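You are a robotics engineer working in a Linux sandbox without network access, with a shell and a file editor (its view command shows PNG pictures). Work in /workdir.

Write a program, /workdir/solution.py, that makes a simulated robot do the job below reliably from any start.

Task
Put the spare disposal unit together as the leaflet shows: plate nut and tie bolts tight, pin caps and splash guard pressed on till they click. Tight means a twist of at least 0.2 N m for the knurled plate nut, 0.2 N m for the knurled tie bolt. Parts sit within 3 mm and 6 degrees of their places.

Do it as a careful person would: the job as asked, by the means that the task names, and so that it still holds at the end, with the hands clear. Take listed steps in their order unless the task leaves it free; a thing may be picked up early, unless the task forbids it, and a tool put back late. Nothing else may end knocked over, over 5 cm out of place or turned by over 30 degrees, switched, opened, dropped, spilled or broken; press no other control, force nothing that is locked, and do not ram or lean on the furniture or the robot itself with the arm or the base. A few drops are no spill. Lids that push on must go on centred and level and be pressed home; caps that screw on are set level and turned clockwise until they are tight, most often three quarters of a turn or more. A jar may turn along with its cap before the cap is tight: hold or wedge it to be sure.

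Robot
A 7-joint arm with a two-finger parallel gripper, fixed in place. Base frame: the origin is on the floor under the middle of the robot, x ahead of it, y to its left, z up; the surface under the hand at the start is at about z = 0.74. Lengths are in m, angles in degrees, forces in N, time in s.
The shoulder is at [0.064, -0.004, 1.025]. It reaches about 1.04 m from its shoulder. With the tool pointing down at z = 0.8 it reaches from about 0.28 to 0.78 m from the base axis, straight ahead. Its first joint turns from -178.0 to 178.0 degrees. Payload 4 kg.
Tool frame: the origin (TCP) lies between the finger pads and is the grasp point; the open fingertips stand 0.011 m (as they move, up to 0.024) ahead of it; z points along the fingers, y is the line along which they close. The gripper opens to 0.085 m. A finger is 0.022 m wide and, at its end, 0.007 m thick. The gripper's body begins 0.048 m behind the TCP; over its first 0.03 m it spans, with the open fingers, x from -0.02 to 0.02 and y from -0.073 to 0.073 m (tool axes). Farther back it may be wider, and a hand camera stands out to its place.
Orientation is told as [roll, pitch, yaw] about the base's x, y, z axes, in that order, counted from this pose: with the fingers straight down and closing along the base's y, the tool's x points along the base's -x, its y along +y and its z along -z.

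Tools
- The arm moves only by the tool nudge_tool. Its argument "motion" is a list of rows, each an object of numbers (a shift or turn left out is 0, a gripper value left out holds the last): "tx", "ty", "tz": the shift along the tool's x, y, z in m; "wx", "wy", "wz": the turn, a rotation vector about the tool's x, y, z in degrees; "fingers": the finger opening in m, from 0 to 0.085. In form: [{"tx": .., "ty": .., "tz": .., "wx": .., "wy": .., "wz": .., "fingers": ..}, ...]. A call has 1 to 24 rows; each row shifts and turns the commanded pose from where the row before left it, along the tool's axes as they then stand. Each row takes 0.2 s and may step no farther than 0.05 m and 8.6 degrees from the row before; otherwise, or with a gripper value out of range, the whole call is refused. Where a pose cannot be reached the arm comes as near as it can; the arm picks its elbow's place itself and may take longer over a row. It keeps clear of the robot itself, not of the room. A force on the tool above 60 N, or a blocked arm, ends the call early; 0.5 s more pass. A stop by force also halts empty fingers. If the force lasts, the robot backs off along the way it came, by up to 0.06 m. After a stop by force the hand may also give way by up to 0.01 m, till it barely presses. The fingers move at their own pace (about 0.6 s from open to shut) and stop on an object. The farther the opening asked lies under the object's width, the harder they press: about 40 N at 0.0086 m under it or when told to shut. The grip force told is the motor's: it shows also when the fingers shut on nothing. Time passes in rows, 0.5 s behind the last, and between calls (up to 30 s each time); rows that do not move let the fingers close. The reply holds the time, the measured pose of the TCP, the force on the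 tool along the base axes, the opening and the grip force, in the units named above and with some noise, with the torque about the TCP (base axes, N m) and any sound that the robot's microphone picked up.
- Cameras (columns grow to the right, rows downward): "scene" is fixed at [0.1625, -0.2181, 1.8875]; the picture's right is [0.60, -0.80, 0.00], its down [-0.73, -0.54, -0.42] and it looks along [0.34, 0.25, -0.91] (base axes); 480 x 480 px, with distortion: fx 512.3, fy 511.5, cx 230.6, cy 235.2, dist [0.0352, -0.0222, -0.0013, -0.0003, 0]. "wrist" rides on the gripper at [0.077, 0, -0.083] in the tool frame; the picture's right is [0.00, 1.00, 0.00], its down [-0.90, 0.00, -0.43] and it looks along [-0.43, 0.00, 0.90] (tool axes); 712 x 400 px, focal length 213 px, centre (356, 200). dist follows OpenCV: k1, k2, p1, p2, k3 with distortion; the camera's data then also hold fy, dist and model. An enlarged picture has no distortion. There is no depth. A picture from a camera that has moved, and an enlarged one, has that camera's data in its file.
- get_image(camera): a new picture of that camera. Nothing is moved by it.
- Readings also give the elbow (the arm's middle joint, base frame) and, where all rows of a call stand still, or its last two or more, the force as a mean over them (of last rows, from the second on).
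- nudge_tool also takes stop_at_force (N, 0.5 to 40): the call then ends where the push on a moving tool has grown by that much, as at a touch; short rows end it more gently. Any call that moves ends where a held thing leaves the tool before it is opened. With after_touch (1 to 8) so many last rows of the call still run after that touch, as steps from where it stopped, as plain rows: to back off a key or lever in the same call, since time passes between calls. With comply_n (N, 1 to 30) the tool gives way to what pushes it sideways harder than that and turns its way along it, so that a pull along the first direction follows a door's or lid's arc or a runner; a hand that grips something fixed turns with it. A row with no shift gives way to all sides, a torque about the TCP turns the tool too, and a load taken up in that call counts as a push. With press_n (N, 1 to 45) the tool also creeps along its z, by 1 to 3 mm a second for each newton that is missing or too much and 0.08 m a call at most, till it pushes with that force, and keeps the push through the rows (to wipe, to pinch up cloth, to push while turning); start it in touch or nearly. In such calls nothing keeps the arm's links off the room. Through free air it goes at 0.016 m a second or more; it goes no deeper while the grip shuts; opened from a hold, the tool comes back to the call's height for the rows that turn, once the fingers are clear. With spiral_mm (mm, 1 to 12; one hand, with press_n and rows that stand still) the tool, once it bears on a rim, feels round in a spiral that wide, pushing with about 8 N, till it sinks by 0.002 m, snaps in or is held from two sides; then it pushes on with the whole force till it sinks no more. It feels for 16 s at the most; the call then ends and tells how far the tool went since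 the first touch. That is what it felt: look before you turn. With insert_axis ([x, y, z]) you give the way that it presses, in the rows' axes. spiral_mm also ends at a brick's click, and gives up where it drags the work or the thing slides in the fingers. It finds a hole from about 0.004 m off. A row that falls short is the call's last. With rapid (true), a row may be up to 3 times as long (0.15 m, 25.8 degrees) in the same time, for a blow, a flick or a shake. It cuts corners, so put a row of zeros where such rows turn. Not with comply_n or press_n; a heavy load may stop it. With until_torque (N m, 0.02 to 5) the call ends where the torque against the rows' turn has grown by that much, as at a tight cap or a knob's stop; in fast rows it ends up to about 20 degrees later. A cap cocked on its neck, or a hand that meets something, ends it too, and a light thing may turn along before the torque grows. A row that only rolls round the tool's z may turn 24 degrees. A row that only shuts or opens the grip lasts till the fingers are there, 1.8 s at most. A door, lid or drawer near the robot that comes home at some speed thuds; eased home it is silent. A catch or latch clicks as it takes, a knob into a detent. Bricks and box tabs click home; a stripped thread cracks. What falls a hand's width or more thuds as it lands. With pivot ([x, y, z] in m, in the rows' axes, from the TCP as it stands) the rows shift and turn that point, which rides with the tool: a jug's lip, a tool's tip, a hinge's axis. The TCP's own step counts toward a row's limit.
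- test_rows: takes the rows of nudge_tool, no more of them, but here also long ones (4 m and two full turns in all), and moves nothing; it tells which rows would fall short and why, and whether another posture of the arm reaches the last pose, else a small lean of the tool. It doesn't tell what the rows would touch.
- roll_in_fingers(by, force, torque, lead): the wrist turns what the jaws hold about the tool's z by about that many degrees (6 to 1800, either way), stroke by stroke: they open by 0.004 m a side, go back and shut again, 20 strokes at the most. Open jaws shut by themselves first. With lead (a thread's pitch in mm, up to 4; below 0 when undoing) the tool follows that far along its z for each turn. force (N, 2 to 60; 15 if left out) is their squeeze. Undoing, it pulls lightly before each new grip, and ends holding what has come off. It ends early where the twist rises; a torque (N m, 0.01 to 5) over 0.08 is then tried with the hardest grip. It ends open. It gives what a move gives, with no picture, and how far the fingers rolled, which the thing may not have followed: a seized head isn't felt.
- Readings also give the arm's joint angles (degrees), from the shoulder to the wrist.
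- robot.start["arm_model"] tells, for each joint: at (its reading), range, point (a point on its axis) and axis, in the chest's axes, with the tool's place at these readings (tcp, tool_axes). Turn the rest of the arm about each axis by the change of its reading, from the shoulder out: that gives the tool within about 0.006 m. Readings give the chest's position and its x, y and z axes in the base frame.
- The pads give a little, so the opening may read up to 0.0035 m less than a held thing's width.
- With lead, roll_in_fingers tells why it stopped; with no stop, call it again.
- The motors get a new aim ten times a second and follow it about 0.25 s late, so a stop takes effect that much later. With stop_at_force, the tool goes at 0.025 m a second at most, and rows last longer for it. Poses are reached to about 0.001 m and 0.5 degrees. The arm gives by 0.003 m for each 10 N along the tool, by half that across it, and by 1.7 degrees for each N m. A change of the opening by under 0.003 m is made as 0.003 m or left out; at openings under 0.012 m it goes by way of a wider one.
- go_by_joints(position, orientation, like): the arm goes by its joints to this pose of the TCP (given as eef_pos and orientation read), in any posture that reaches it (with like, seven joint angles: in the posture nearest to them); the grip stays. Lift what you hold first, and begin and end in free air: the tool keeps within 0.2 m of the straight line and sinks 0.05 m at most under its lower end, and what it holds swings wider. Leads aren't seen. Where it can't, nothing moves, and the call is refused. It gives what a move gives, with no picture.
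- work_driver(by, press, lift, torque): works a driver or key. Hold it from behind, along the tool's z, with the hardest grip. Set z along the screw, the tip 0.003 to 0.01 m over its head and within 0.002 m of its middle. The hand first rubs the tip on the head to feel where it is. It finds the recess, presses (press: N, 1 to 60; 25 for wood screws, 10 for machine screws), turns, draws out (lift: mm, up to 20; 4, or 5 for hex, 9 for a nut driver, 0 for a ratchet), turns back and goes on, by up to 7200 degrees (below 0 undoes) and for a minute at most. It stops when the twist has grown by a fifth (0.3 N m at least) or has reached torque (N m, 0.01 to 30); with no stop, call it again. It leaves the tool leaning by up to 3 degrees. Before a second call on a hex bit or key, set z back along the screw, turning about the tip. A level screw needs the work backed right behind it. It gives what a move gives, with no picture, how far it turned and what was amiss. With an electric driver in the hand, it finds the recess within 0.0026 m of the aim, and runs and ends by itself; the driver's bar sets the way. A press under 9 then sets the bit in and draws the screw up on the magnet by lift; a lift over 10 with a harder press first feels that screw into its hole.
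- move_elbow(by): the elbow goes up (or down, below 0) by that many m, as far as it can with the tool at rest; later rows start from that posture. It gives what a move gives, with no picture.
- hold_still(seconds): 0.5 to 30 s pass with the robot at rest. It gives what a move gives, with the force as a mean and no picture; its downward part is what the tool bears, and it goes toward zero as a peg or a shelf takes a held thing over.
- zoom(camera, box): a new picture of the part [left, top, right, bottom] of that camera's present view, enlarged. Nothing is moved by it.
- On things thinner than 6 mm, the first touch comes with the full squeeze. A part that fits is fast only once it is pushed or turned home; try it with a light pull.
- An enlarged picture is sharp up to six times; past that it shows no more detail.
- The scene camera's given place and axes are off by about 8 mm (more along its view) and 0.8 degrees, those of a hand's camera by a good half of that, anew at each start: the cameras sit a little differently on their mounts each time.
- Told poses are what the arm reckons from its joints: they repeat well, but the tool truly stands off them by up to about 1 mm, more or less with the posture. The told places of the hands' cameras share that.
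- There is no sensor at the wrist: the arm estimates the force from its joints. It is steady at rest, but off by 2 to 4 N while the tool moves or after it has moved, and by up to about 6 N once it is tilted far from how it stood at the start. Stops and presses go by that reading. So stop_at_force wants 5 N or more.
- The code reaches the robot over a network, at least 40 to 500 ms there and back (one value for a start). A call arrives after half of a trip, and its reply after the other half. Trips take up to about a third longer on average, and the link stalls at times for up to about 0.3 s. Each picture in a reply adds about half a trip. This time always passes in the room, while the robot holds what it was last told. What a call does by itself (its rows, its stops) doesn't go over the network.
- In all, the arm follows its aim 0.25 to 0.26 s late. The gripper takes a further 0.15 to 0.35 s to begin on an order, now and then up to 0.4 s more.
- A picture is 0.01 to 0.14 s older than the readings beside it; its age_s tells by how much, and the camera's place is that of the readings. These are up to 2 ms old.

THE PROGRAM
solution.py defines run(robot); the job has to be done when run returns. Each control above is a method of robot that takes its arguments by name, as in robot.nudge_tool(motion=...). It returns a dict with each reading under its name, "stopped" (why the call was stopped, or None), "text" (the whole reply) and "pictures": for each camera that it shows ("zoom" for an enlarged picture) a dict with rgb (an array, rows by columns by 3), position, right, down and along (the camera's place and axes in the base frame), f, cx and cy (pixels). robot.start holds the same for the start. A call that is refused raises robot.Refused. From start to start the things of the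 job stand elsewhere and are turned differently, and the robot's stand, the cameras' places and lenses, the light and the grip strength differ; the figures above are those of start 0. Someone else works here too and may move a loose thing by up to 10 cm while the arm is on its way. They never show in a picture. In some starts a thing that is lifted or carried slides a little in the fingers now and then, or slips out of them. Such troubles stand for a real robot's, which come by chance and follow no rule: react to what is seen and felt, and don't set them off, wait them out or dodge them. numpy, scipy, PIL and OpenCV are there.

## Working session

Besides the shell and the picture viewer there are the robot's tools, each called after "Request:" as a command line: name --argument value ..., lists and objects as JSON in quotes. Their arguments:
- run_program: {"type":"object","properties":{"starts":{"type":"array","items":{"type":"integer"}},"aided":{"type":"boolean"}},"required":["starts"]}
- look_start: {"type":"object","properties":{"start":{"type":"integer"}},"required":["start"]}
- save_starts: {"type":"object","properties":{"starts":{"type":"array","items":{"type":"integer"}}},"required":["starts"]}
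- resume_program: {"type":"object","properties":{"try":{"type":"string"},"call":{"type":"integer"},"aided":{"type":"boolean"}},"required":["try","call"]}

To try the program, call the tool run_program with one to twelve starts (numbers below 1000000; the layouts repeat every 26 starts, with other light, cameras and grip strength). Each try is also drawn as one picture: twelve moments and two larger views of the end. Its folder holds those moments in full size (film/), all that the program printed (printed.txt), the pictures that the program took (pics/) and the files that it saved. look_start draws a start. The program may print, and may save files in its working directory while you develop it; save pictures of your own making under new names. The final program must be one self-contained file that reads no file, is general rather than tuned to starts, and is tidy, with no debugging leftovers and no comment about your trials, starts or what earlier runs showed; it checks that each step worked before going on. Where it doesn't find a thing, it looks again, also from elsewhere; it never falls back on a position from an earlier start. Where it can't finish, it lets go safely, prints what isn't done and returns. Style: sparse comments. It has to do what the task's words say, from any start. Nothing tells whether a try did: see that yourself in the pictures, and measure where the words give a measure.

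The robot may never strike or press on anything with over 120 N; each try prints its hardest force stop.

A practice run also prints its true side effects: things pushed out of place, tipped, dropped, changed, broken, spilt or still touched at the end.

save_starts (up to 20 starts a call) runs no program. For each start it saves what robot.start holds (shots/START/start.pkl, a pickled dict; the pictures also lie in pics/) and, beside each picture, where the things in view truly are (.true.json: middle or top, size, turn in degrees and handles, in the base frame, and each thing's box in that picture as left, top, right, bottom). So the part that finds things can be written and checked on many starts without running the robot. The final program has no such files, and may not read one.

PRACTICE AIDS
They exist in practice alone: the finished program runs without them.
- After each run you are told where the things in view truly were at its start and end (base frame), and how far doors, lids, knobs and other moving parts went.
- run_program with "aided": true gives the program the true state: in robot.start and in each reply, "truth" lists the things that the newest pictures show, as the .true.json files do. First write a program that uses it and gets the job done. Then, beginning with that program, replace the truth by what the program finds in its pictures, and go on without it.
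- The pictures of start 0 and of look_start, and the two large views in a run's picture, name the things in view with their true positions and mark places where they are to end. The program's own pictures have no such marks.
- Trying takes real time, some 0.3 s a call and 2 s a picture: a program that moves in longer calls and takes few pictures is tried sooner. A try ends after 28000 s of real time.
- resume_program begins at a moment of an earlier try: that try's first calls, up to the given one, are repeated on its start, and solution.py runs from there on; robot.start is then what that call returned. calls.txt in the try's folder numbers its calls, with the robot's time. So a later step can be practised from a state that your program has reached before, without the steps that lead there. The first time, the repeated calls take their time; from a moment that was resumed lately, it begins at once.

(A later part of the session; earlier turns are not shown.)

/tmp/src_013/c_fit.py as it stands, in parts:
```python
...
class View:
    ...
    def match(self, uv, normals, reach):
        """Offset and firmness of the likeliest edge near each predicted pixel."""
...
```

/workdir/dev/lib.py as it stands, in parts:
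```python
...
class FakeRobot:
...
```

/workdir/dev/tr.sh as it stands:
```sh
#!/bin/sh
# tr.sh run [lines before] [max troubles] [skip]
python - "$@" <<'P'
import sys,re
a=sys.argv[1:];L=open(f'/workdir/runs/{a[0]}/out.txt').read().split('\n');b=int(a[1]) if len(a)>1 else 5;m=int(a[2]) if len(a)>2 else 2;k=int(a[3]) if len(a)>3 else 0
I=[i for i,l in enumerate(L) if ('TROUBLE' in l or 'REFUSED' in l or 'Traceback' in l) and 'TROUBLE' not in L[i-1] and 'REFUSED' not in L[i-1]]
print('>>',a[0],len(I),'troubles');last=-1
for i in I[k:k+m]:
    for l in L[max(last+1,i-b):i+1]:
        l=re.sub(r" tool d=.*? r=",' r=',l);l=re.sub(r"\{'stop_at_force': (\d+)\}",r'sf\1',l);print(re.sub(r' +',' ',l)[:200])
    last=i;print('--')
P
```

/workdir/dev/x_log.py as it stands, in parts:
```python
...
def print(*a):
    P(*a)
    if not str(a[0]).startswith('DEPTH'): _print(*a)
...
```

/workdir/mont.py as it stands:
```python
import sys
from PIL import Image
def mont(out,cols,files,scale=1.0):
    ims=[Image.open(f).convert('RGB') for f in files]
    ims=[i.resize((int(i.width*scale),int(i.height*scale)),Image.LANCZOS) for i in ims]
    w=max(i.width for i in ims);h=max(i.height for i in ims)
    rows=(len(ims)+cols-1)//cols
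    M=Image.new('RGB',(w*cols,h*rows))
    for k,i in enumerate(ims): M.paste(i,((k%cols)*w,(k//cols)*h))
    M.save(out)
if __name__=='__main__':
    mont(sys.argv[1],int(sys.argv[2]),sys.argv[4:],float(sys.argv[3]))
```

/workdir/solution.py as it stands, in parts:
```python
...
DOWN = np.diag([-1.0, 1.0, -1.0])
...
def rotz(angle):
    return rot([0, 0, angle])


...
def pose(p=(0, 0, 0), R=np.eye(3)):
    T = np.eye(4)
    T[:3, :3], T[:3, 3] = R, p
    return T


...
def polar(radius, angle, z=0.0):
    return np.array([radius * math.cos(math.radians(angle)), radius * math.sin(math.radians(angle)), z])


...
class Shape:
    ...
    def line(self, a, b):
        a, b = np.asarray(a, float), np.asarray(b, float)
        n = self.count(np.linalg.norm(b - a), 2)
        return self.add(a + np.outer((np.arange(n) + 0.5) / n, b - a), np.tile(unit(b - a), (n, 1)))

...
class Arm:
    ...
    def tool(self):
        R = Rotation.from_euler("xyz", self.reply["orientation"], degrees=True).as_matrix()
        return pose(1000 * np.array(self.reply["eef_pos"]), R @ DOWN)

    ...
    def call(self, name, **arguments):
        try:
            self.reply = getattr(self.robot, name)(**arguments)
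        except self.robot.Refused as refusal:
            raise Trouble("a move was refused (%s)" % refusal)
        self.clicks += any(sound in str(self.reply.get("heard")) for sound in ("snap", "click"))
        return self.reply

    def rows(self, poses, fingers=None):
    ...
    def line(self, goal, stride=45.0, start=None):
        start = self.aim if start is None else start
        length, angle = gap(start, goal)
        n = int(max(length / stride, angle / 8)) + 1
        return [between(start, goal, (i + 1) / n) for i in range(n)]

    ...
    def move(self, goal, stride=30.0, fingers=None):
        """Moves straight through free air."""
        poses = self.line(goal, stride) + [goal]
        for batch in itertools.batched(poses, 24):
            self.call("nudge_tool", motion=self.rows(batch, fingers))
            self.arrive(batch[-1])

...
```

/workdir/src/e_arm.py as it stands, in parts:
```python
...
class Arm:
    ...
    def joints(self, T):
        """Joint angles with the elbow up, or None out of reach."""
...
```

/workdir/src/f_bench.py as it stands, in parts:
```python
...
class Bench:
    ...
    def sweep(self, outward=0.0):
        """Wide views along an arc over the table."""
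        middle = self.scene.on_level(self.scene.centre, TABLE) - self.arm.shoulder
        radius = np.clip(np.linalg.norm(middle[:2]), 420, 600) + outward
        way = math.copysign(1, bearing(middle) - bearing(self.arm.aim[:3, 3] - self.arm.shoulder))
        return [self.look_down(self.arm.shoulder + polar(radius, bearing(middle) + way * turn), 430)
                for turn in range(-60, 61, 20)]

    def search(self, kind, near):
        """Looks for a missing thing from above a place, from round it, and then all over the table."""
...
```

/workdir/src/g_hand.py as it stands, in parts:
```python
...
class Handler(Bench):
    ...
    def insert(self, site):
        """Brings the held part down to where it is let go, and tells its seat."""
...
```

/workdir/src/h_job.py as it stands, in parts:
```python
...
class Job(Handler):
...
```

Request:
run_program --starts '[0,2,9,12,18,19]' --aided true

```text
start 0: the program ran to its end; ended at 1347 s after 879 calls; force stops 0; side effects: none; picture: runs/014_start0/film.png
truly, at the start (base frame, m): shaft seal middle [0.337, 0.489, 0.744], turned 115.0 degrees; turning plate middle [0.603, 0.298, 0.751], turned -171.0 degrees; swivel lug middle [0.382, 0.075, 0.745], turned -40.0 degrees; swivel lug middle [0.354, 0.37, 0.745], turned -10.0 degrees; slotted ring middle [0.451, 0.419, 0.757], turned 179.0 degrees; green gasket middle [0.605, 0.46, 0.755], turned -100.0 degrees; black hopper middle [0.637, -0.054, 0.783], turned -172.0 degrees; mounting ring middle [0.435, -0.316, 0.744], turned -5.0 degrees; knurled plate nut middle [0.691, 0.164, 0.75], turned 135.0 degrees; splash guard middle [0.613, -0.303, 0.748], turned 148.0 degrees; red pin cap middle [0.486, 0.315, 0.745], turned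 -180.0 degrees; red pin cap middle [0.43, 0.537, 0.745], turned 90.0 degrees; knurled tie bolt middle [0.506, -0.093, 0.748], turned 137.0 degrees; knurled tie bolt middle [0.525, -0.03, 0.748], turned -25.0 degrees; knurled tie bolt middle [0.432, -0.198, 0.748], turned -140.0 degrees; disposal unit motor middle [0.511, 0.145, 0.802], turned -90.0 degrees
truly, at the end (base frame, m): turning plate middle [0.525, 0.15, 0.844], turned -90.0 degrees; swivel lug middle [0.525, 0.119, 0.842], turned -90.0 degrees; swivel lug middle [0.525, 0.181, 0.842], turned -91.0 degrees; slotted ring middle [0.451, 0.419, 0.757], turned 179.0 degrees; green gasket middle [0.605, 0.46, 0.755], turned -100.0 degrees; black hopper middle [0.637, -0.054, 0.783], turned -172.0 degrees; mounting ring middle [0.435, -0.316, 0.744], turned -5.0 degrees; knurled plate nut middle [0.525, 0.15, 0.859], turned 126.0 degrees; splash guard middle [0.613, -0.303, 0.748], turned 148.0 degrees; red pin cap middle [0.525, 0.181, 0.853], turned 174.0 degrees; red pin cap middle [0.553, 0.134, 0.842], turned 45.0 degrees; knurled tie bolt middle [0.506, -0.093, 0.748], turned 137.0 degrees; knurled tie bolt middle [0.525, -0.03, 0.748], turned -25.0 degrees; knurled tie bolt middle [0.432, -0.198, 0.748], turned -140.0 degrees
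Stopped, as it was not found. Not done: install the pin cap, install the slotted ring, install the gasket, install the hopper, install the tie bolt, tighten the tie bolt, install the mounting ring, install the splash guard.

start 2: the program ran to its end; ended at 1488 s after 599 calls; force stops 0; side effects: none; picture: runs/014_start2/film.png
truly, at the start (base frame, m): shaft seal middle [0.5, 0.37, 0.744], turned -166.0 degrees; turning plate middle [0.602, 0.393, 0.751], turned 68.0 degrees; swivel lug middle [0.497, 0.51, 0.745], turned 12.0 degrees; swivel lug middle [0.57, 0.294, 0.745], turned 169.0 degrees; slotted ring middle [0.612, 0.589, 0.757], turned -117.0 degrees; green gasket middle [0.76, 0.44, 0.755], turned -90.0 degrees; black hopper middle [0.887, -0.046, 0.783], turned 59.0 degrees; mounting ring middle [0.552, -0.266, 0.744], turned -3.0 degrees; knurled plate nut middle [0.66, 0.023, 0.75], turned 74.0 degrees; splash guard middle [0.691, -0.313, 0.748], turned -16.0 degrees; red pin cap middle [0.519, 0.116, 0.745], turned -44.0 degrees; red pin cap middle [0.516, 0.424, 0.745], turned -106.0 degrees; knurled tie bolt middle [0.675, -0.049, 0.748], turned 65.0 degrees; knurled tie bolt middle [0.509, 0.261, 0.748], turned -166.0 degrees; knurled tie bolt middle [0.702, -0.187, 0.748], turned 43.0 degrees; bolt block middle [0.53, -0.05, 0.76], turned -90.0 degrees
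truly, at the end (base frame, m): turning plate middle [0.675, 0.151, 0.844], turned 89.0 degrees; slotted ring middle [0.675, 0.151, 0.842], turned -145.0 degrees; green gasket middle [0.675, 0.152, 0.848], turned -105.0 degrees; black hopper middle [0.683, 0.163, 0.895], turned 150.0 degrees; mounting ring middle [0.552, -0.266, 0.744], turned -3.0 degrees; knurled plate nut middle [0.675, 0.15, 0.859], turned 74.0 degrees; splash guard middle [0.691, -0.313, 0.748], turned -16.0 degrees; knurled tie bolt middle [0.715, 0.081, 0.879], turned 15.0 degrees; knurled tie bolt middle [0.715, 0.22, 0.886], turned 57.0 degrees; knurled tie bolt middle [0.595, 0.15, 0.886], turned 32.0 degrees; bolt block middle [0.53, -0.05, 0.76], turned -90.0 degrees; disposal unit motor middle [0.661, 0.145, 0.802], turned -90.0 degrees
Stopped, as it lies where the hand cannot take it. Not done: tighten the tie bolt, install the mounting ring, install the splash guard.

start 9: the program ran to its end; ended at 2017 s after 658 calls; force stops 0; side effects: none; picture: runs/014_start9/film.png
truly, at the start (base frame, m): shaft seal middle [0.573, 0.191, 0.744], turned -129.0 degrees; turning plate middle [0.468, 0.128, 0.751], turned -1.0 degrees; swivel lug middle [0.515, 0.21, 0.745], turned 80.0 degrees; swivel lug middle [0.461, 0.0, 0.745], turned -169.0 degrees; slotted ring middle [0.586, 0.497, 0.757], turned 0.0 degrees; green gasket middle [0.635, 0.33, 0.755], turned -60.0 degrees; black hopper middle [0.783, -0.178, 0.783], turned 7.0 degrees; mounting ring middle [0.507, -0.379, 0.744], turned -97.0 degrees; knurled plate nut middle [0.463, 0.374, 0.75], turned -2.0 degrees; splash guard middle [0.669, -0.345, 0.748], turned -68.0 degrees; red pin cap middle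 [0.43, 0.414, 0.745], turned -115.0 degrees; red pin cap middle [0.525, 0.38, 0.745], turned -98.0 degrees; knurled tie bolt middle [0.503, 0.015, 0.748], turned 175.0 degrees; knurled tie bolt middle [0.457, -0.388, 0.752], turned -2.0 degrees; knurled tie bolt middle [0.405, -0.311, 0.748], turned 166.0 degrees; bolt block middle [0.48, -0.15, 0.76], turned -90.0 degrees
truly, at the end (base frame, m): turning plate middle [0.625, 0.05, 0.844], turned -90.0 degrees; swivel lug middle [0.626, 0.02, 0.842], turned -91.0 degrees; slotted ring middle [0.625, 0.051, 0.842], turned -60.0 degrees; green gasket middle [0.625, 0.052, 0.848], turned -88.0 degrees; black hopper middle [0.633, 0.037, 0.894], turned 30.0 degrees; mounting ring middle [0.507, -0.379, 0.744], turned -97.0 degrees; knurled plate nut middle [0.625, 0.05, 0.859], turned -59.0 degrees; splash guard middle [0.669, -0.345, 0.748], turned -68.0 degrees; red pin cap middle [0.625, 0.019, 0.853], turned -117.0 degrees; knurled tie bolt middle [0.665, -0.019, 0.88], turned 79.0 degrees; knurled tie bolt middle [0.664, 0.12, 0.88], turned 40.0 degrees; knurled tie bolt middle [0.545, 0.05, 0.88], turned 149.0 degrees; ring rest middle [0.631, 0.332, 0.746], turned -64.0 degrees; leaflet middle [0.892, 0.32, 0.873], turned -90.0 degrees
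Stopped, as it is not where it was. Not done: tighten the tie bolt, install the mounting ring, install the splash guard.

start 12: the program ran to its end; ended at 1075 s after 500 calls; force stops 0; side effects: none; picture: runs/014_start12/film.png
truly, at the start (base frame, m): shaft seal middle [0.371, -0.054, 0.744], turned -93.0 degrees; turning plate middle [0.403, 0.069, 0.751], turned 177.0 degrees; swivel lug middle [0.441, 0.212, 0.745], turned -55.0 degrees; swivel lug middle [0.382, 0.328, 0.745], turned -110.0 degrees; slotted ring middle [0.465, 0.453, 0.757], turned -79.0 degrees; green gasket middle [0.62, 0.342, 0.755], turned -82.0 degrees; black hopper middle [0.576, -0.092, 0.783], turned -179.0 degrees; mounting ring middle [0.434, -0.292, 0.744], turned -98.0 degrees; knurled plate nut middle [0.498, 0.339, 0.75], turned 117.0 degrees; splash guard middle [0.781, -0.249, 0.748], turned 2.0 degrees; red pin cap middle [0.682, 0.181, 0.745], turned -76.0 degrees; red pin cap middle [0.597, 0.516, 0.745], turned 64.0 degrees; knurled tie bolt middle [0.553, -0.251, 0.748], turned -8.0 degrees; knurled tie bolt middle [0.428, -0.307, 0.752], turned 135.0 degrees; knurled tie bolt middle [0.749, -0.042, 0.748], turned 177.0 degrees; disposal unit motor middle [0.561, 0.095, 0.802], turned -90.0 degrees
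truly, at the end (base frame, m): turning plate middle [0.575, 0.1, 0.844], turned 90.0 degrees; slotted ring middle [0.575, 0.1, 0.842], turned -105.0 degrees; green gasket middle [0.575, 0.1, 0.848], turned -126.0 degrees; black hopper middle [0.56, 0.1, 0.894], turned -91.0 degrees; mounting ring middle [0.434, -0.292, 0.744], turned -98.0 degrees; knurled plate nut middle [0.575, 0.1, 0.859], turned 76.0 degrees; splash guard middle [0.781, -0.249, 0.748], turned 2.0 degrees; red pin cap middle [0.575, 0.131, 0.853], turned -127.0 degrees; knurled tie bolt middle [0.615, 0.03, 0.886], turned 119.0 degrees; knurled tie bolt middle [0.601, 0.176, 0.873], turned 63.0 degrees; knurled tie bolt middle [0.749, -0.042, 0.748], turned 177.0 degrees; bolt block middle [0.43, -0.1, 0.76], turned -90.0 degrees; disposal unit motor middle [0.562, 0.095, 0.802], turned -90.0 degrees
Stopped, as it lies where the hand cannot take it. Not done: install the tie bolt, tighten the tie bolt, install the mounting ring, install the splash guard.

start 18: the program ran to its end; ended at 5 s after 6 calls; force stops 0; side effects: none; picture: runs/014_start18/film.png
truly, at the start (base frame, m): shaft seal middle [0.023, 0.618, 0.744], turned 44.0 degrees; turning plate middle [0.21, 0.427, 0.751], turned 82.0 degrees; swivel lug middle [0.404, 0.621, 0.745], turned 50.0 degrees; swivel lug middle [0.144, 0.577, 0.745], turned 96.0 degrees; slotted ring middle [0.001, 0.753, 0.757], turned -151.0 degrees; green gasket middle [0.178, 0.807, 0.755], turned -36.0 degrees; black hopper middle [0.494, 0.398, 0.783], turned 139.0 degrees; mounting ring middle [0.597, 0.187, 0.744], turned -78.0 degrees; knurled plate nut middle [0.251, 0.62, 0.75], turned 136.0 degrees; splash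 guard middle [0.751, 0.327, 0.748], turned 177.0 degrees; red pin cap middle [0.191, 0.603, 0.745], turned 148.0 degrees; red pin cap middle [0.072, 0.61, 0.745], turned -143.0 degrees; knurled tie bolt middle [0.474, 0.147, 0.748], turned -127.0 degrees; knurled tie bolt middle [0.535, 0.197, 0.752], turned -101.0 degrees; knurled tie bolt middle [0.314, 0.314, 0.748], turned -152.0 degrees
truly, at the end (base frame, m): shaft seal middle [0.023, 0.618, 0.744], turned 44.0 degrees; turning plate middle [0.21, 0.427, 0.751], turned 82.0 degrees; swivel lug middle [0.404, 0.621, 0.745], turned 50.0 degrees; swivel lug middle [0.144, 0.577, 0.745], turned 96.0 degrees; slotted ring middle [0.001, 0.753, 0.757], turned -151.0 degrees; green gasket middle [0.178, 0.807, 0.755], turned -36.0 degrees; black hopper middle [0.494, 0.398, 0.783], turned 139.0 degrees; mounting ring middle [0.597, 0.187, 0.744], turned -78.0 degrees; knurled plate nut middle [0.251, 0.62, 0.75], turned 136.0 degrees; splash guard middle [0.751, 0.327, 0.748], turned 177.0 degrees; red pin cap middle [0.191, 0.603, 0.745], turned 148.0 degrees; red pin cap middle [0.072, 0.61, 0.745], turned -143.0 degrees; knurled tie bolt middle [0.474, 0.147, 0.748], turned -127.0 degrees; knurled tie bolt middle [0.535, 0.197, 0.752], turned -101.0 degrees; knurled tie bolt middle [0.314, 0.314, 0.748], turned -152.0 degrees
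Stopped, as a move was refused (it found no way there; nothing moved). Not done: install the shaft seal, install the turning plate, install the plate nut, tighten the plate nut, install the swivel lug, install the pin cap, install the slotted ring, install the gasket, install the hopper, install the tie bolt, tighten the tie bolt, install the mounting ring, install the splash guard.

start 19: the program ran to its end; ended at 102 s after 43 calls; force stops 0; side effects: none; picture: runs/014_start19/film.png
truly, at the start (base frame, m): shaft seal middle [0.273, 0.402, 0.744], turned -50.0 degrees; turning plate middle [0.316, 0.494, 0.751], turned -88.0 degrees; swivel lug middle [0.301, 0.661, 0.745], turned 86.0 degrees; swivel lug middle [0.518, 0.418, 0.745], turned 1.0 degrees; slotted ring middle [0.333, 0.796, 0.757], turned 113.0 degrees; green gasket middle [0.503, 0.63, 0.755], turned -93.0 degrees; black hopper middle [0.588, 0.115, 0.783], turned -9.0 degrees; mounting ring middle [0.346, -0.056, 0.744], turned 111.0 degrees; knurled plate nut middle [0.575, 0.283, 0.75], turned -109.0 degrees; splash guard middle [0.517, -0.07, 0.748], turned 170.0 degrees; red pin cap middle [0.234, 0.691, 0.745], turned -36.0 degrees; red pin cap middle [0.366, 0.643, 0.745], turned -102.0 degrees; knurled tie bolt middle [0.353, 0.144, 0.748], turned 150.0 degrees; knurled tie bolt middle [0.421, 0.464, 0.748], turned -100.0 degrees; knurled tie bolt middle [0.236, -0.019, 0.748], turned -17.0 degrees; disposal unit motor middle [0.411, 0.345, 0.802], turned -90.0 degrees
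truly, at the end (base frame, m): shaft seal middle [0.273, 0.402, 0.744], turned -50.0 degrees; turning plate middle [0.316, 0.494, 0.751], turned -88.0 degrees; swivel lug middle [0.301, 0.661, 0.745], turned 86.0 degrees; swivel lug middle [0.518, 0.418, 0.745], turned 1.0 degrees; slotted ring middle [0.333, 0.796, 0.757], turned 113.0 degrees; green gasket middle [0.503, 0.63, 0.755], turned -93.0 degrees; black hopper middle [0.588, 0.115, 0.783], turned -9.0 degrees; mounting ring middle [0.346, -0.056, 0.744], turned 111.0 degrees; knurled plate nut middle [0.575, 0.283, 0.75], turned -109.0 degrees; splash guard middle [0.517, -0.07, 0.748], turned 170.0 degrees; red pin cap middle [0.234, 0.691, 0.745], turned -36.0 degrees; red pin cap middle [0.366, 0.643, 0.745], turned -102.0 degrees; knurled tie bolt middle [0.353, 0.144, 0.748], turned 150.0 degrees; knurled tie bolt middle [0.421, 0.464, 0.748], turned -100.0 degrees; knurled tie bolt middle [0.236, -0.019, 0.748], turned -17.0 degrees
Stopped, as a move was refused (it found no way there; nothing moved). Not done: install the shaft seal, install the turning plate, install the plate nut, tighten the plate nut, install the swivel lug, install the pin cap, install the slotted ring, install the gasket, install the hopper, install the tie bolt, tighten the tie bolt, install the mounting ring, install the splash guard.
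```

```bash
cd /workdir; cut -c1-150 runs/014_start18/out.txt | head -20; tail -14 runs/014_start19/out.txt | cut -c1-150; tail -4 runs/014_start18/calls.txt | cut -c1-400; dev/tr.sh 014_start0 3 2; grep -h END runs/014*/out.txt
```

```text
   REFUSED go_by_joints it found no way there; nothing moved
   #1 t=2 go_by_joints  -> [  21.4  420.  1119.2] F[-0.4, 0.0, -0.2] w=85.2/0 j3=1 j7=94   
   REFUSED go_by_joints it found no way there; nothing moved
   #2 t=3 go_by_joints  -> [  -7.4  442.6 1114.9] F[0.4, 0.0, 0.0] w=85.2/0 j3=-1 j7=95   
   REFUSED go_by_joints it found no way there; nothing moved
Stopped, as a move was refused (it found no way there; nothing moved). Not done: install the shaft seal, install the turning plate, install the plate 
   #3 t=4 2 rows  -> [  -7.   442.6 1114.9] F[0.5, -0.1, 0.2] w=85.2/0 j3=-1 j7=95   
END real 3.0564053058624268 cpu 0.454255068
   #34 t=65 2 rows  -> [417.1 335.9 939.9] F[0.3, -1.1, 0.6] w=85.1/0 j3=-1 j7=-35   
 calib [ 0.44 -7.31  8.13] [-0.02 -0.01 -0.13] [425.26 349.83 740.03] tilt 0.0 yaw -90.2
 stock 2.2s gasket[504 629 755] rack[504 629 746] missing ['hopper', 'block', 'guard', 'ring', 'mount', 'plate', 'bolt', 'nut', 'seal', 'cap', 'lug']
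 stock 88.0s leaflet[674 632 870] hopper[604 135 783] block[279 150 760] guard[517 -69 748] ring[334 795 758] mount[345 -55 744] plate[316 493 751] bo
   #36 t=98 go_by_joints  -> [ 151.7  436.2 1010.9] F[0.8, -0.2, 0.2] w=85.1/0 j3=-1 j7=-72   
   REFUSED go_by_joints it found no way there; nothing moved
   REFUSED go_by_joints it found no way there; nothing moved
   #37 t=100 go_by_joints  -> [  83.2  432.4 1027.9] F[1.3, 0.9, 0.5] w=85.1/0 j3=-1 j7=-82   
   REFUSED go_by_joints it found no way there; nothing moved
   #38 t=101 go_by_joints  -> [  51.9  426.3 1036.6] F[0.7, 0.3, 0.6] w=85.1/0 j3=-2 j7=-86   
   REFUSED go_by_joints it found no way there; nothing moved
Stopped, as a move was refused (it found no way there; nothing moved). Not done: install the shaft seal, install the turning plate, install the plate 
   #39 t=102 4 rows  -> [  51.8  426.2 1070.2] F[-1.1, 0.4, 1.3] w=85.1/0 j3=-3 j7=-85   
END real 185.20647025108337 cpu 54.130280795
1 1.6 s go_by_joints
2 3.0 s go_by_joints
3 4.4 s nudge_tool
>> 014_start0 12 troubles
 #62 t=139 7 rows sf8 -> [601.8 298.3 768.4] F[-0.4, 0.5, 0.5] w=38.4/0 j3=-0 j7=-28 
 #63 t=141 1 rows f=19.0 -> [602. 298.5 768.9] F[0.1, 0.3, 0.5] w=27.6/40 j3=-0 j7=-28 
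 #64 t=142 4 rows -> [601.4 298. 813.7] F[0.3, -0.1, -1.3] w=17.2/0 j3=-0 j7=-28 stopped in row 4: the held thing left the tool; the commanded pose is now the measured one STOP 
 TROUBLE in install a move fell short (stopped in row 4: the held thing left the tool; the commanded pose is now the measured one)
--
 #127 t=410 7 rows sf8 -> [381.9 75.3 765.7] F[0.0, -0.2, 2.4] w=38.4/0 j3=0 j7=-52 
 #128 t=411 1 rows f=17.8 -> [381.8 75.3 765.7] F[0.1, -0.3, 2.5] w=26.8/35 j3=0 j7=-52 
 #129 t=413 4 rows -> [381.3 75.1 810.7] F[1.3, 0.5, 1.0] w=17.5/0 j3=1 j7=-52 stopped in row 4: the held thing left the tool; the commanded pose is now the measured one STOP 
 TROUBLE in install a move fell short (stopped in row 4: the held thing left the tool; the commanded pose is now the measured one)
--
END real 1279.3315019607544 cpu 93.205421476
END real 1263.5419163703918 cpu 209.321108021
END real 3.0564053058624268 cpu 0.454255068
END real 185.20647025108337 cpu 54.130280795
END real 1730.7012782096863 cpu 248.330788243
END real 2483.9732162952423 cpu 297.49475028
```

```bash
cd /workdir; ls runs/014_start19/film | head -20; cat > /tmp/t.py <<'E'
import sys; sys.path.insert(0,'/workdir/dev')
from lib import *
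for run,out in(('014_start18',0),('014_start19',-130),('014_start0',-90)):
    job=Job(FakeRobot(run));a=job.arm
    print(run,a.aim[:3,3],a.reply['joint angles'],job.scene.camera[:3,3],a.robot.start['arm_model']['range'])
    job.camera.look=lambda **k:0
    G=[];job.travel=lambda T,f:G.append(T)
    job.sweep(out)
    for T in G[:2]+G[-2:]: print(T[:3,3],a.joints(T))
E
python /tmp/t.py; python mont.py /tmp/a.png 2 1 $(ls runs/014_start19/film/* | tail -2)
```

```text
00_0s.png
01_6s.png
02_12s.png
03_17s.png
04_22s.png
05_33s.png
06_33s.png
07_42s.png
08_57s.png
09_64s.png
10_98s.png
11_102s.png
014_start18 [  70.   370.  1122.8] [87.2, 7.6, -1.4, 84.1, 0.3, 88.1, 91.5] [-377.6  949.2 1588.2] [[-175.0, 175.0], [-126.0, 126.0], [-175.0, 175.0], [2.0, 145.0], [-175.0, 175.0], [-117.0, 117.0], [-175.0, 175.0]]
[-161.92  511.75 1075.01] [108.03  36.84   0.    49.85  -9.83  95.28 100.99]
[  26.49  556.79 1075.01] [ 88.03  36.84   0.    49.85  -9.83  95.28 100.99]
[ 602.51  129.68 1075.01] [  8.03  36.84   0.    49.85  -9.83  95.28 100.99]
[ 614.15  -63.69 1075.01] [-11.97  36.84   0.    49.85  -9.83  95.28 100.99]
014_start19 [ 426.3  172.6 1094.8] [-6.3, 17.2, -43.4, 82.0, 11.8, 85.4, 143.3] [ -55.6  732.8 2203.2] [[-175.0, 175.0], [-126.0, 126.0], [-175.0, 175.0], [2.0, 145.0], [-175.0, 175.0], [-117.0, 117.0], [-175.0, 175.0]]
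[ 414.15 -174.2  1075.01] [-33.71  13.31   0.    86.67  -9.66  82.98 107.88]
[ 452.41  -42.56 1075.01] [-13.71  13.31   0.    86.67  -9.66  82.98 107.88]
[ 170.16  379.14 1075.01] [ 66.29  13.31   0.    86.67  -9.66  82.98 107.88]
[  33.87  393.95 1075.01] [ 86.29  13.31   0.    86.67  -9.66  82.98 107.88]
014_start0 [ 385.4  315.1 1069. ] [44.3, 19.7, 0.6, 78.1, -0.2, 82.3, 136.3] [ 162.5 -218.1 1887.5] [[-175.0, 175.0], [-126.0, 126.0], [-175.0, 175.0], [2.0, 145.0], [-175.0, 175.0], [-117.0, 117.0], [-175.0, 175.0]]
[ 265.57  399.98 1075.01] [ 56.14  20.61   0.    76.48  -9.71  85.5  105.47]
[ 389.94  305.52 1075.01] [ 36.14  20.61   0.    76.48  -9.71  85.5  105.47]
[ 417.99 -271.89 1075.01] [-43.86  20.61   0.    76.48  -9.71  85.5  105.47]
[ 303.37 -377.96 1075.01] [-63.86  20.61   0.    76.48  -9.71  85.5  105.47]
```

View /tmp/a.png

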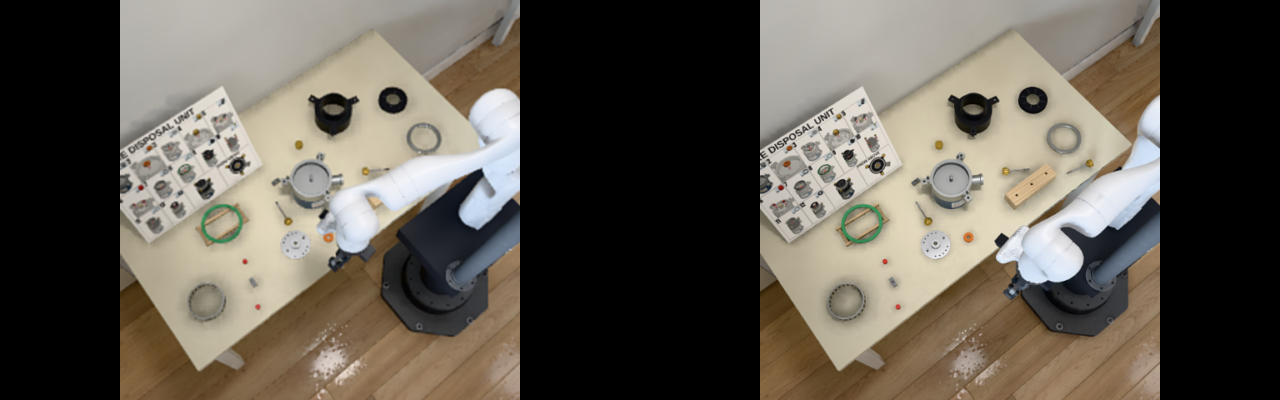

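```bash
cd /workdir; cat src/*.py > solution.py; cat >> solution.py <<'E'

def run(robot):
    arm=Arm(robot);f=open('out.txt','w')
    for r,z in((560,1075),(620,880),(400,1075)):
        for b in (85,90,94,98,104,110):
            T=pose(arm.shoulder*[1,1,0]+polar(r,b,z),rotz(b-90)@DOWN);q=arm.joints(T)
            kw=dict(position=(T[:3,3]/1000).tolist(),orientation=Rotation.from_matrix(T[:3,:3]@DOWN).as_euler('xyz',degrees=True).tolist())
            how='like'
            try: arm.call('go_by_joints',like=q.tolist(),**kw)
            except Trouble:
                how='TEST '+robot.test_rows(motion=arm.rows(arm.line(T)))['text'][:260].replace('\n','|')
                try: arm.call('go_by_joints',**kw);how+=' any'
                except Trouble:
                    try: arm.move(T);how+=' nudge'
                    except Trouble as e: how+=str(e)
            arm.aim=arm.tool
            print(r,z,b,(arm.tool[:3,3]-T[:3,3]).round(),np.round(arm.reply['joint angles']),how,file=f,flush=True)
E
```

```text
(no output)
```

Request:
run_program --starts '[18]' --aided true

```text
start 18: the program ran to its end; ended at 31 s after 26 calls; force stops 0; side effects: none; picture: runs/015_start18/film.png
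truly, at the start (base frame, m): shaft seal middle [0.023, 0.618, 0.744], turned 44.0 degrees; turning plate middle [0.21, 0.427, 0.751], turned 82.0 degrees; swivel lug middle [0.404, 0.621, 0.745], turned 50.0 degrees; swivel lug middle [0.144, 0.577, 0.745], turned 96.0 degrees; slotted ring middle [0.001, 0.753, 0.757], turned -151.0 degrees; green gasket middle [0.178, 0.807, 0.755], turned -36.0 degrees; black hopper middle [0.494, 0.398, 0.783], turned 139.0 degrees; mounting ring middle [0.597, 0.187, 0.744], turned -78.0 degrees; knurled plate nut middle [0.251, 0.62, 0.75], turned 136.0 degrees; splash guard middle [0.751, 0.327, 0.748], turned 177.0 degrees; red pin cap middle [0.191, 0.603, 0.745], turned 148.0 degrees; red pin cap middle [0.072, 0.61, 0.745], turned -143.0 degrees; knurled tie bolt middle [0.474, 0.147, 0.748], turned -127.0 degrees; knurled tie bolt middle [0.535, 0.197, 0.752], turned -101.0 degrees; knurled tie bolt middle [0.314, 0.314, 0.748], turned -152.0 degrees
truly, at the end (base frame, m): shaft seal middle [0.023, 0.618, 0.744], turned 44.0 degrees; turning plate middle [0.21, 0.427, 0.751], turned 82.0 degrees; swivel lug middle [0.404, 0.621, 0.745], turned 50.0 degrees; swivel lug middle [0.144, 0.577, 0.745], turned 96.0 degrees; slotted ring middle [0.001, 0.753, 0.757], turned -151.0 degrees; green gasket middle [0.178, 0.807, 0.755], turned -36.0 degrees; black hopper middle [0.494, 0.398, 0.783], turned 139.0 degrees; mounting ring middle [0.597, 0.187, 0.744], turned -78.0 degrees; knurled plate nut middle [0.251, 0.62, 0.75], turned 136.0 degrees; splash guard middle [0.751, 0.327, 0.748], turned 177.0 degrees; red pin cap middle [0.191, 0.603, 0.745], turned 148.0 degrees; red pin cap middle [0.072, 0.61, 0.745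], turned -143.0 degrees; knurled tie bolt middle [0.474, 0.147, 0.748], turned -127.0 degrees; knurled tie bolt middle [0.535, 0.197, 0.752], turned -101.0 degrees; knurled tie bolt middle [0.314, 0.314, 0.748], turned -152.0 degrees
```

```bash
cd /workdir; cat runs/015_start18/out.txt | sed 's/ \+/ /g'
```

```text
560 1075 85 [0. 0. 0.] [84. 36. -1. 50. 1. 94. 90.] like
560 1075 90 [-0. 0. 0.] [90. 36. 1. 51. -0. 94. 90.] like
560 1075 94 [-0. -0. -0.] [93. 36. -1. 51. 0. 93. 90.] like
560 1075 98 [0. 0. 0.] [97. 36. -2. 51. 1. 94. 89.] like
560 1075 104 [ 0. -0. 0.] [102. 36. -5. 51. 3. 94. 89.] TEST every row is in reach any
560 1075 110 [1. 0. 0.] [ 92. 42. -47. 50. 30. 98. 74.] TEST every row is in reach any
620 880 85 [ 1. -0. -0.] [84. 50. -2. 59. 2. 70. 89.] like
620 880 90 [ 0. -0. -0.] [89. 50. -2. 59. 2. 70. 89.] like
620 880 94 [0. 0. 0.] [92. 50. -4. 59. 3. 71. 88.] like
620 880 98 [ 0. 0. -0.] [97. 50. -2. 60. 2. 70. 89.] like
620 880 104 [ 0. -0. -0.] [104. 50. -1. 59. 1. 71. 90.] like
620 880 110 [0. 0. 0.] [109. 50. -3. 59. 3. 70. 88.] like
400 1075 85 [-0. -0. -0.] [86. 12. 2. 87. -0. 80. 91.] like
400 1075 90 [-1. -0. -0.] [89. 12. -1. 87. 0. 80. 90.] like
400 1075 94 [-0. -0. 0.] [91. 12. -4. 87. 1. 80. 89.] like
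400 1075 98 [-0. 0. -0.] [93. 13. -6. 87. 1. 81. 88.] like
400 1075 104 [0. 0. 0.] [ 78. 15. -34. 86. 8. 81. 81.] TEST every row is in reach any
400 1075 110 [0. 1. 0.] [ 67. 22. -62. 86. 19. 84. 71.] TEST every row is in reach any
```

```bash
cd /workdir; for s in 0 2 9 12; do echo "-- $s"; awk '/^== (install|tighten)/{k=$2" "$3} /^   #/{n=$1} /TROUBLE/{sub(/ TROUBLE in /,""); print n,k,":",substr($0,1,75)}' runs/014_start$s/out.txt | uniq -f1 | head -14; done; grep -h -A3 "lag lower" runs/014_start{2,9,12}/out.txt | head -0;  python - <<'E'
import re,numpy as np
H=[];K=[]
for s in (0,2,9,12):
    seq=[]
    for l in open(f'/workdir/runs/014_start{s}/out.txt'):
        if l.startswith('    lag'): seq.append((l.split()[1],np.array(re.findall(r'-?\d+\.\d*',l),float)))
        if l.startswith('DEPTH') and 'press' not in l:
            i=max(i for i,x in enumerate(seq) if x[0]=='move')
            H.append([seq[i-1][1],seq[i][1],seq[i+1][1]]);K.append(l.split()[1]);seq=[]
H=np.array(H);K=np.array(K)
for name,m in(('other',K!='bolt'),('bolt',K=='bolt')):
    h=H[m];rms=lambda a:np.percentile(np.linalg.norm(a,axis=1),[50,90]).round(2)
    print(name,m.sum(),'hover',rms(h[:,0,:2]),'move',rms(h[:,1,:2]),'end',rms(h[:,2,:2]),'end-hover',rms(h[:,2,:2]-h[:,0,:2]),'end-move',rms(h[:,2,:2]-h[:,1,:2]),'rot',rms(h[:,1,3:5]),rms(h[:,2,3:5]))
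E
```

```text
-- 0
#64 install plate : install a move fell short (stopped in row 4: the held thing left the tool; 
#129 install lug : install a move fell short (stopped in row 4: the held thing left the tool; 
#220 install cap : install it is not seen in its place
#293 install cap : search it was not found
#293 install cap : install it was not found
#366 install cap : search it was not found
#366 install cap : install it was not found
#439 install cap : search it was not found
#439 install cap : install it was not found
#512 install cap : search it was not found
#512 install cap : install it was not found
#585 install cap : search it was not found
#585 install cap : install it was not found
#658 install cap : search it was not found
-- 2
#133 install lug : install a move fell short (stopped in row 4: the held thing left the tool; 
#213 install ring : install a move fell short (stopped in row 3: the held thing left the tool; 
#396 install bolt : install a move fell short (the held thing left the tool; the commanded pose
#463 tighten bolt : tighten it did not come tight
#469 install bolt : install it is not where it was
#469 install bolt : tighten it is not where it was
#500 install bolt : install it is not where it was
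#500 install bolt : tighten it is not where it was
#513 install bolt : install it is not where it was
#513 install bolt : tighten it is not where it was
#530 install bolt : install it is not where it was
#530 install bolt : tighten it is not where it was
#543 install bolt : regrasp it lies where the hand cannot take it
#543 install bolt : install it lies where the hand cannot take it
-- 9
#236 install gasket : install a move fell short (stopped in row 4: the held thing left the tool; 
#444 tighten bolt : tighten it did not come tight
#454 install bolt : install the fingers did not close on it
#454 install bolt : tighten the fingers did not close on it
#479 install bolt : regrasp it lies where the hand cannot take it
#479 install bolt : install it lies where the hand cannot take it
#479 install bolt : tighten it lies where the hand cannot take it
#500 install bolt : regrasp it lies where the hand cannot take it
#500 install bolt : install it lies where the hand cannot take it
#500 install bolt : tighten it lies where the hand cannot take it
#520 install bolt : regrasp it lies where the hand cannot take it
#520 install bolt : install it lies where the hand cannot take it
#520 install bolt : tighten it lies where the hand cannot take it
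#539 install bolt : install it is not where it was
-- 12
#42 install seal : install the fingers met something
#215 install ring : install a move fell short (stopped in row 4: the held thing left the tool; 
#317 install bolt : regrasp it lies where the hand cannot take it
#317 install bolt : install it lies where the hand cannot take it
#390 install bolt : install it does not sit in its place
#397 install bolt : install it is not where it was
#419 install bolt : regrasp it is not where it was
#419 install bolt : install it is not where it was
#437 install bolt : regrasp it lies where the hand cannot take it
#437 install bolt : install it lies where the hand cannot take it
#443 install bolt : regrasp it lies where the hand cannot take it
#443 install bolt : install it lies where the hand cannot take it
#464 install bolt : regrasp it lies where the hand cannot take it
#464 install bolt : install it lies where the hand cannot take it
other 39 hover [0.36 0.6 ] move [0.31 0.53] end [0.34 0.58] end-hover [0.48 0.85] end-move [0.36 0.73] rot [0.19 0.29] [0.18 0.28]
bolt 22 hover [0.4  0.89] move [0.5  0.98] end [0.65 1.35] end-hover [0.79 1.6 ] end-move [0.6  1.47] rot [0.16 0.35] [0.22 0.76]
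```

```bash
cd /workdir; cat > dev/sh.sh <<'E'
#!/bin/sh
# sh.sh run from to : compact log between call numbers
python - "$@" <<'P'
import sys,re
a=sys.argv[1:];n=0;print('>>',a[0])
for l in open(f'/workdir/runs/{a[0]}/out.txt'):
    m=re.match(r' +(?:fit)?#(\d+)',l);n=int(m[1]) if m else n
    if int(a[1])<=n<=int(a[2]) and not l.startswith('    lag') and (len(a)<4 or re.search(a[3],l)):
        l=re.sub(r" d=.*? ag=",' ag=',l);l=re.sub(r"\{'stop_at_force': (\d+)\}",r'sf\1',l);l=re.sub(r" t=\d+| n=\d+| j3=\S+ j7=\S+|\{.*?\}| rows|_by_joints|_in_fingers| ->",'',l)
        print(re.sub(r' +',' ',l.strip()).replace('[ ','[')[:170])
P
E
chmod +x dev/sh.sh; dev/sh.sh 014_start0 211 220; dev/sh.sh 014_start2 440 463 'roll|inspect|DEPTH|truth|==|sf'; dev/sh.sh 014_start9 408 444 'roll|inspect|DEPTH|truth|==';  dev/sh.sh 014_start12 40 42; dev/sh.sh 014_start12 368 390 'fit|DEPTH|f='
```

```text
>> 014_start0
fit#211 check_grasp cap [525.33 118.74 881.45] tilt 1.7 yaw -44.8 ag=0.92 err=[-0.6 -0.1 0.4]
fit#211 check_grasp cap [525.35 118.72 881.43] tilt 1.9 yaw -44.8 ag=0.92 err=[-0.6 -0.1 0.4]
#212 5 sf8 [525.6 118.3 888.1] F[-1.2, -0.1, 2.1] w=14.0/32
fit#213 check_grasp cap [525.86 119.05 861.14] tilt 0.4 yaw -44.8 ag=0.91 err=[-0.1 0.1 1.1]
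fit#213 check_grasp cap [525.86 119.05 861.15] tilt 0.4 yaw -44.8 ag=0.91 err=[-0.1 0.1 1.1]
fit#214 sight plate [525.47 150.42 833.12] tilt 0.2 yaw 147.9 ag=0.71 err=[-0.5 0.5 0.3]
#215 3 [551.8 132.9 885.2] F[-1.0, -0.6, 1.8] w=14.0/31
#216 5 sf8 [551.7 132.7 875.2] F[-0.7, -0.4, 2.2] w=14.0/32
DEPTH cap [-0.05 -0.49 -0.65]
#217 15 sf28 [553. 132.7 863.1] F[-4.8, -2.9, 19.6] w=14.0/32
#218 3 [552.5 133.1 863.9] F[0.9, -1.1, 5.1] w=14.0/32
#219 1 f=22.0 [553. 132.5 863.6] F[1.8, -2.2, 4.4] w=21.6/0
#220 4 [551.2 133.5 897.6] F[-0.9, 0.0, 1.4] w=22.0/0
>> 014_start2
DEPTH bolt [-0.04 0.49 -0.31]
DEPTH bolt [0.46 0.44 1.12]
fit#451 inspect bolt [594.2 149.24 841.48] tilt 0.3 yaw 45.9 ag=0.80 err=[-0.6 -0.6 -0.5]
truth [([715.0, 81.0, 886.0], 160.0), ([715.0, 220.0, 886.0], 57.0), ([595.0, 150.0, 886.0], 32.0)]
== tighten bolt (call 451, real 1097)
#459 roll [715.5 81.1 940.2] F[0.5, -0.6, -2.0] w=37.6/0 fingers rolled: 880.0| strokes: 6
#460 roll [715.3 81.3 939.4] F[1.4, -0.7, -0.9] w=37.6/0 fingers rolled: 900.0| strokes: 6
#461 roll [714.9 80.8 938.1] F[0.1, -0.1, -1.9] w=37.6/0 fingers rolled: 553.0| strokes: 6| stopped: the twist at the wrist rose to the torque asked for STOP
>> 014_start9
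DEPTH bolt [-0.39 -0.53 1.53]
fit#413 inspect bolt [544.78 51.24 841.08] tilt 0.8 yaw 74.9 ag=0.92 err=[-0.2 0.6 -0.9]
truth [([665.0, -19.0, 886.0], 164.0), ([665.0, 120.0, 886.0], 23.0), ([545.0, 50.0, 886.0], 149.0)]
== tighten bolt (call 413, real 1085)
#419 roll [665.4 -18.4 939.1] F[-1.3, -1.0, 0.1] w=37.6/0 fingers rolled: 900.0| strokes: 6
#420 roll [664.8 -18.2 936.2] F[-2.4, -0.6, -1.2] w=37.6/0 fingers rolled: 900.0| strokes: 6
#421 roll [665. -17.8 935.7] F[-0.7, -1.0, 0.3] w=37.6/0 fingers rolled: 450.0| strokes: 5| stopped: the twist at the wrist rose to the torque asked for STOP
fit#424 inspect bolt [666.27 -19.18 836.21] tilt 0.1 yaw -90.1 ag=0.74 err=[1.4 -0.2 1.2]
truth [([665.0, -19.0, 879.0], 77.0), ([665.0, 120.0, 886.0], 23.0), ([545.0, 50.0, 886.0], 149.0)]
== tighten bolt (call 424, real 1369)
#429 roll [664.8 120.5 939.1] F[0.1, 0.3, -1.0] w=37.6/0 fingers rolled: 900.0| strokes: 6
#430 roll [664.6 120.4 937.2] F[-0.5, 0.1, 0.2] w=37.6/0 fingers rolled: 720.0| strokes: 5
#431 roll [664.9 120.6 936.2] F[0.5, -0.1, 0.4] w=37.6/0 fingers rolled: 423.0| strokes: 8
#432 roll [665. 120.7 936.4] F[-1.5, -1.7, 1.0] w=37.6/0 fingers rolled: 1.0| strokes: 2| stopped: the twist at the wrist rose to the torque asked for STOP
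fit#435 inspect bolt [666.74 117.68 836.42] tilt 1.9 yaw -90.1 ag=0.77 err=[1. -1. 0.4]
truth [([665.0, -19.0, 880.0], 79.0), ([665.0, 120.0, 880.0], 39.0), ([545.0, 50.0, 886.0], 149.0)]
== tighten bolt (call 435, real 1756)
#440 roll [544.8 50.8 939.4] F[-1.2, 1.1, 0.0] w=37.6/0 fingers rolled: 920.0| strokes: 6
#441 roll [544.5 50.3 938.1] F[-0.1, 0.7, -2.3] w=37.6/0 fingers rolled: 900.0| strokes: 6
#442 roll [545.4 50.5 937.4] F[-2.5, 0.8, -0.7] w=37.6/0 fingers rolled: 322.0| strokes: 4| stopped: the twist at the wrist rose to the torque asked for STOP
>> 014_start12
#40 2 [371.4 -54.5 798.5] F[-0.3, 0.2, -0.3] w=40.9/0
#41 7 sf8 [370.7 -54.8 770. ] F[0.8, -0.9, 0.6] w=40.9/0 stopped in row 7 (force) STOP
#42 1 sf13 [370.8 -54.7 769.7] F[-0.3, -0.8, 7.3] w=40.9/1
TROUBLE in install the fingers met something
== recover (call 42, real 206)
>> 014_start12
DEPTH bolt [-0.65 0.73 2.61]
fit#372 check_grasp bolt [614.72 168.17 912.79] tilt 0.4 yaw -29.6 ag=0.76 err=[12. -6.9 -0.2]
fit#372 check_grasp bolt [622.19 163.93 913.59] tilt 9.1 yaw -29.6 ag=0.73 err=[13.2 -7.6 0. ]
fit#373 sight hopper [574.74 99.75 850.93] tilt 0.1 yaw 150.0 ag=0.67 err=[22.2 12.9 -0.3]
DEPTH bolt [-0.5 1.54 1.45]
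fit#377 check_grasp bolt [615.4 172.77 855.23] tilt 1.1 yaw -28.3 ag=0.85 err=[11.9 -5.9 0.2]
fit#377 check_grasp bolt [624.25 168.09 856.19] tilt 9.7 yaw -28.3 ag=0.84 err=[14.4 -7.1 0.6]
fit#379 check_grasp bolt [611.97 172.79 852.39] tilt 1.4 yaw -27.9 ag=0.76 err=[10.8 -5.9 -0.6]
fit#379 check_grasp bolt [622.59 167.16 853.25] tilt 8.6 yaw -27.8 ag=0.84 err=[14.7 -8. -0.2]
fit#380 sight motor [574.51 99.77 740.88] tilt 0.0 yaw -89.8 ag=0.89
DEPTH bolt [0.81 1.07 2.18]
fit#385 check_grasp bolt [616.1 169.82 853.18] tilt 1.1 yaw -26.8 ag=0.80 err=[19.4 -10.6 -2.8]
fit#385 check_grasp bolt [622.4 166.6 854.14] tilt 4.6 yaw -26.7 ag=0.78 err=[23. -12.5 -2. ]
fit#386 sight motor [574.62 99.76 740.9 ] tilt 0.0 yaw -89.8 ag=0.88
DEPTH bolt [-0.54 0.94 0.98]
#389 1 f=33.0 [600.5 177.4 928.2] F[-1.7, 1.8, -0.8] w=33.3/0
```

```bash
cd /workdir; dev/sh.sh 014_start12 305 368 'fit|DEPTH|plan|==|TROUB|stock'; dev/sh.sh 014_start2 464 464 fit; dev/sh.sh 014_start9 445 445 fit; cd runs/014_start12; python ../../mont.py /tmp/a.png 2 1 $(ls f3[3-6]*_bolt.jpg | tail -6) 
```

```text
>> 014_start12
fit#305 check_grasp bolt [613.73 30.54 853.63] tilt 0.1 yaw 30.2 ag=0.94 err=[-1.3 0.5 -0.4]
fit#305 check_grasp bolt [613.73 30.54 853.63] tilt 0.1 yaw 30.2 ag=0.94 err=[-1.3 0.5 -0.4]
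fit#307 check_grasp bolt [613.68 30.76 850.47] tilt 0.1 yaw 30.2 ag=0.95 err=[-1.3 0.7 -0.5]
fit#307 check_grasp bolt [613.69 30.76 850.47] tilt 0.1 yaw 30.2 ag=0.94 err=[-1.2 0.7 -0.5]
fit#308 sight motor [573.86 100.42 739.55] tilt 0.0 yaw -89.8 ag=0.97
DEPTH bolt [0.12 -0.5 1.12]
fit#313 inspect bolt [613.47 30.15 841.56] tilt 0.2 yaw 30.0 ag=0.91 err=[-1.4 -0.7 -0.4]
== install bolt (call 313, real 867)
plan bolt None 0.1s
== regrasp bolt (call 313, real 868)
fit#319 confirm block [429.16 -100.14 739.57] tilt 0.0 yaw 90.1 ag=0.95
plan bolt None 0.2s
plan bolt None 0.1s
plan bolt None 0.1s
plan bolt None 0.4s
plan bolt None 0.7s
TROUBLE in regrasp it lies where the hand cannot take it
TROUBLE in install it lies where the hand cannot take it
== recover (call 319, real 887)
== install bolt (call 321, real 893)
plan bolt [396.28 -338.83 742.58] tilt 82.6 yaw 45.0 pick lean 33 q=[-17. 54. 0. 86. 33. 61. -140.] place lean 50 q=[41. 35. 0. 104. 72. 50. 54.] 0.1s
fit#325 confirm bolt [396.92 -337.22 743. ] tilt 82.9 yaw 45.0 ag=0.67 err=[-0.2 0.6 -3.6]
fit#325 confirm bolt [396.92 -337.19 742.6 ] tilt 82.6 yaw 45.0 ag=0.67 err=[-0.2 0.6 -3.7]
fit#334 check_grasp bolt [615.25 169.36 948.67] tilt 0.3 yaw -29.8 ag=0.90 err=[4. -2.8 0.7]
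fit#334 check_grasp bolt [614.07 170.02 948.32] tilt 1.3 yaw -29.8 ag=0.93 err=[3.9 -2.7 0.3]
fit#336 check_grasp bolt [614.28 169.66 910.47] tilt 0.6 yaw -29.8 ag=0.89 err=[2.7 -2.5 0.5]
fit#336 check_grasp bolt [618.28 167.46 910.49] tilt 2.9 yaw -29.8 ag=0.88 err=[4.3 -3.4 0.4]
fit#337 sight hopper [574.92 99.79 851.22] tilt 0.1 yaw 150.0 ag=0.67 err=[22.4 12.9 0. ]
DEPTH bolt [1.46 0.4 50.33]
fit#343 check_grasp bolt [613.91 169.23 910.58] tilt 0.6 yaw -29.8 ag=0.87 err=[3.3 -1.9 0.6]
fit#343 check_grasp bolt [616.55 167.79 910.3 ] tilt 0.8 yaw -29.8 ag=0.83 err=[5.1 -2.8 0.3]
fit#344 sight hopper [574.95 99.82 850.81] tilt 0.1 yaw 150.0 ag=0.68 err=[21.5 13. -0.4]
DEPTH bolt [1. 0.9 50.4]
fit#350 check_grasp bolt [615.02 169.22 910.28] tilt 0.2 yaw -29.7 ag=0.87 err=[3.2 -1.8 1.3]
fit#350 check_grasp bolt [606.69 173.79 909.72] tilt 8.2 yaw -29.8 ag=0.92 err=[0.2 -0.2 0.3]
fit#351 sight hopper [574.91 99.84 851.23] tilt 0.1 yaw 150.0 ag=0.66 err=[22.4 13. 0.1]
DEPTH bolt [1.12 0.71 49.93]
fit#357 check_grasp bolt [614.17 168.98 910.51] tilt 0.1 yaw -29.6 ag=0.92 err=[4.1 -3. 0.5]
fit#357 check_grasp bolt [614.67 168.69 910.44] tilt 0.3 yaw -29.6 ag=0.92 err=[4.5 -3.2 0.4]
fit#358 sight hopper [574.88 99.67 850.85] tilt 0.1 yaw 150.0 ag=0.66 err=[22.4 12.8 -0.3]
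DEPTH bolt [1.22 0.57 50.23]
fit#364 check_grasp bolt [614.76 169.27 910.54] tilt 0.8 yaw -29.6 ag=0.92 err=[3.3 -2. 0.5]
fit#364 check_grasp bolt [614.68 169.31 910.6 ] tilt 0.2 yaw -29.6 ag=0.93 err=[2.8 -1.8 0.6]
fit#365 sight hopper [574.93 99.7 851.05] tilt 0.1 yaw 150.0 ag=0.66 err=[22.4 12.8 -0.1]
>> 014_start2
fit#464 inspect bolt [701.52 81.21 845.9 ] tilt 13.8 yaw -89.6 ag=0.56 err=[-3. 0. 9.6]
>> 014_start9
fit#445 inspect bolt [557. 61.44 847.06] tilt 16.1 yaw -88.9 ag=0.65 err=[3.2 2.9 9.3]
```

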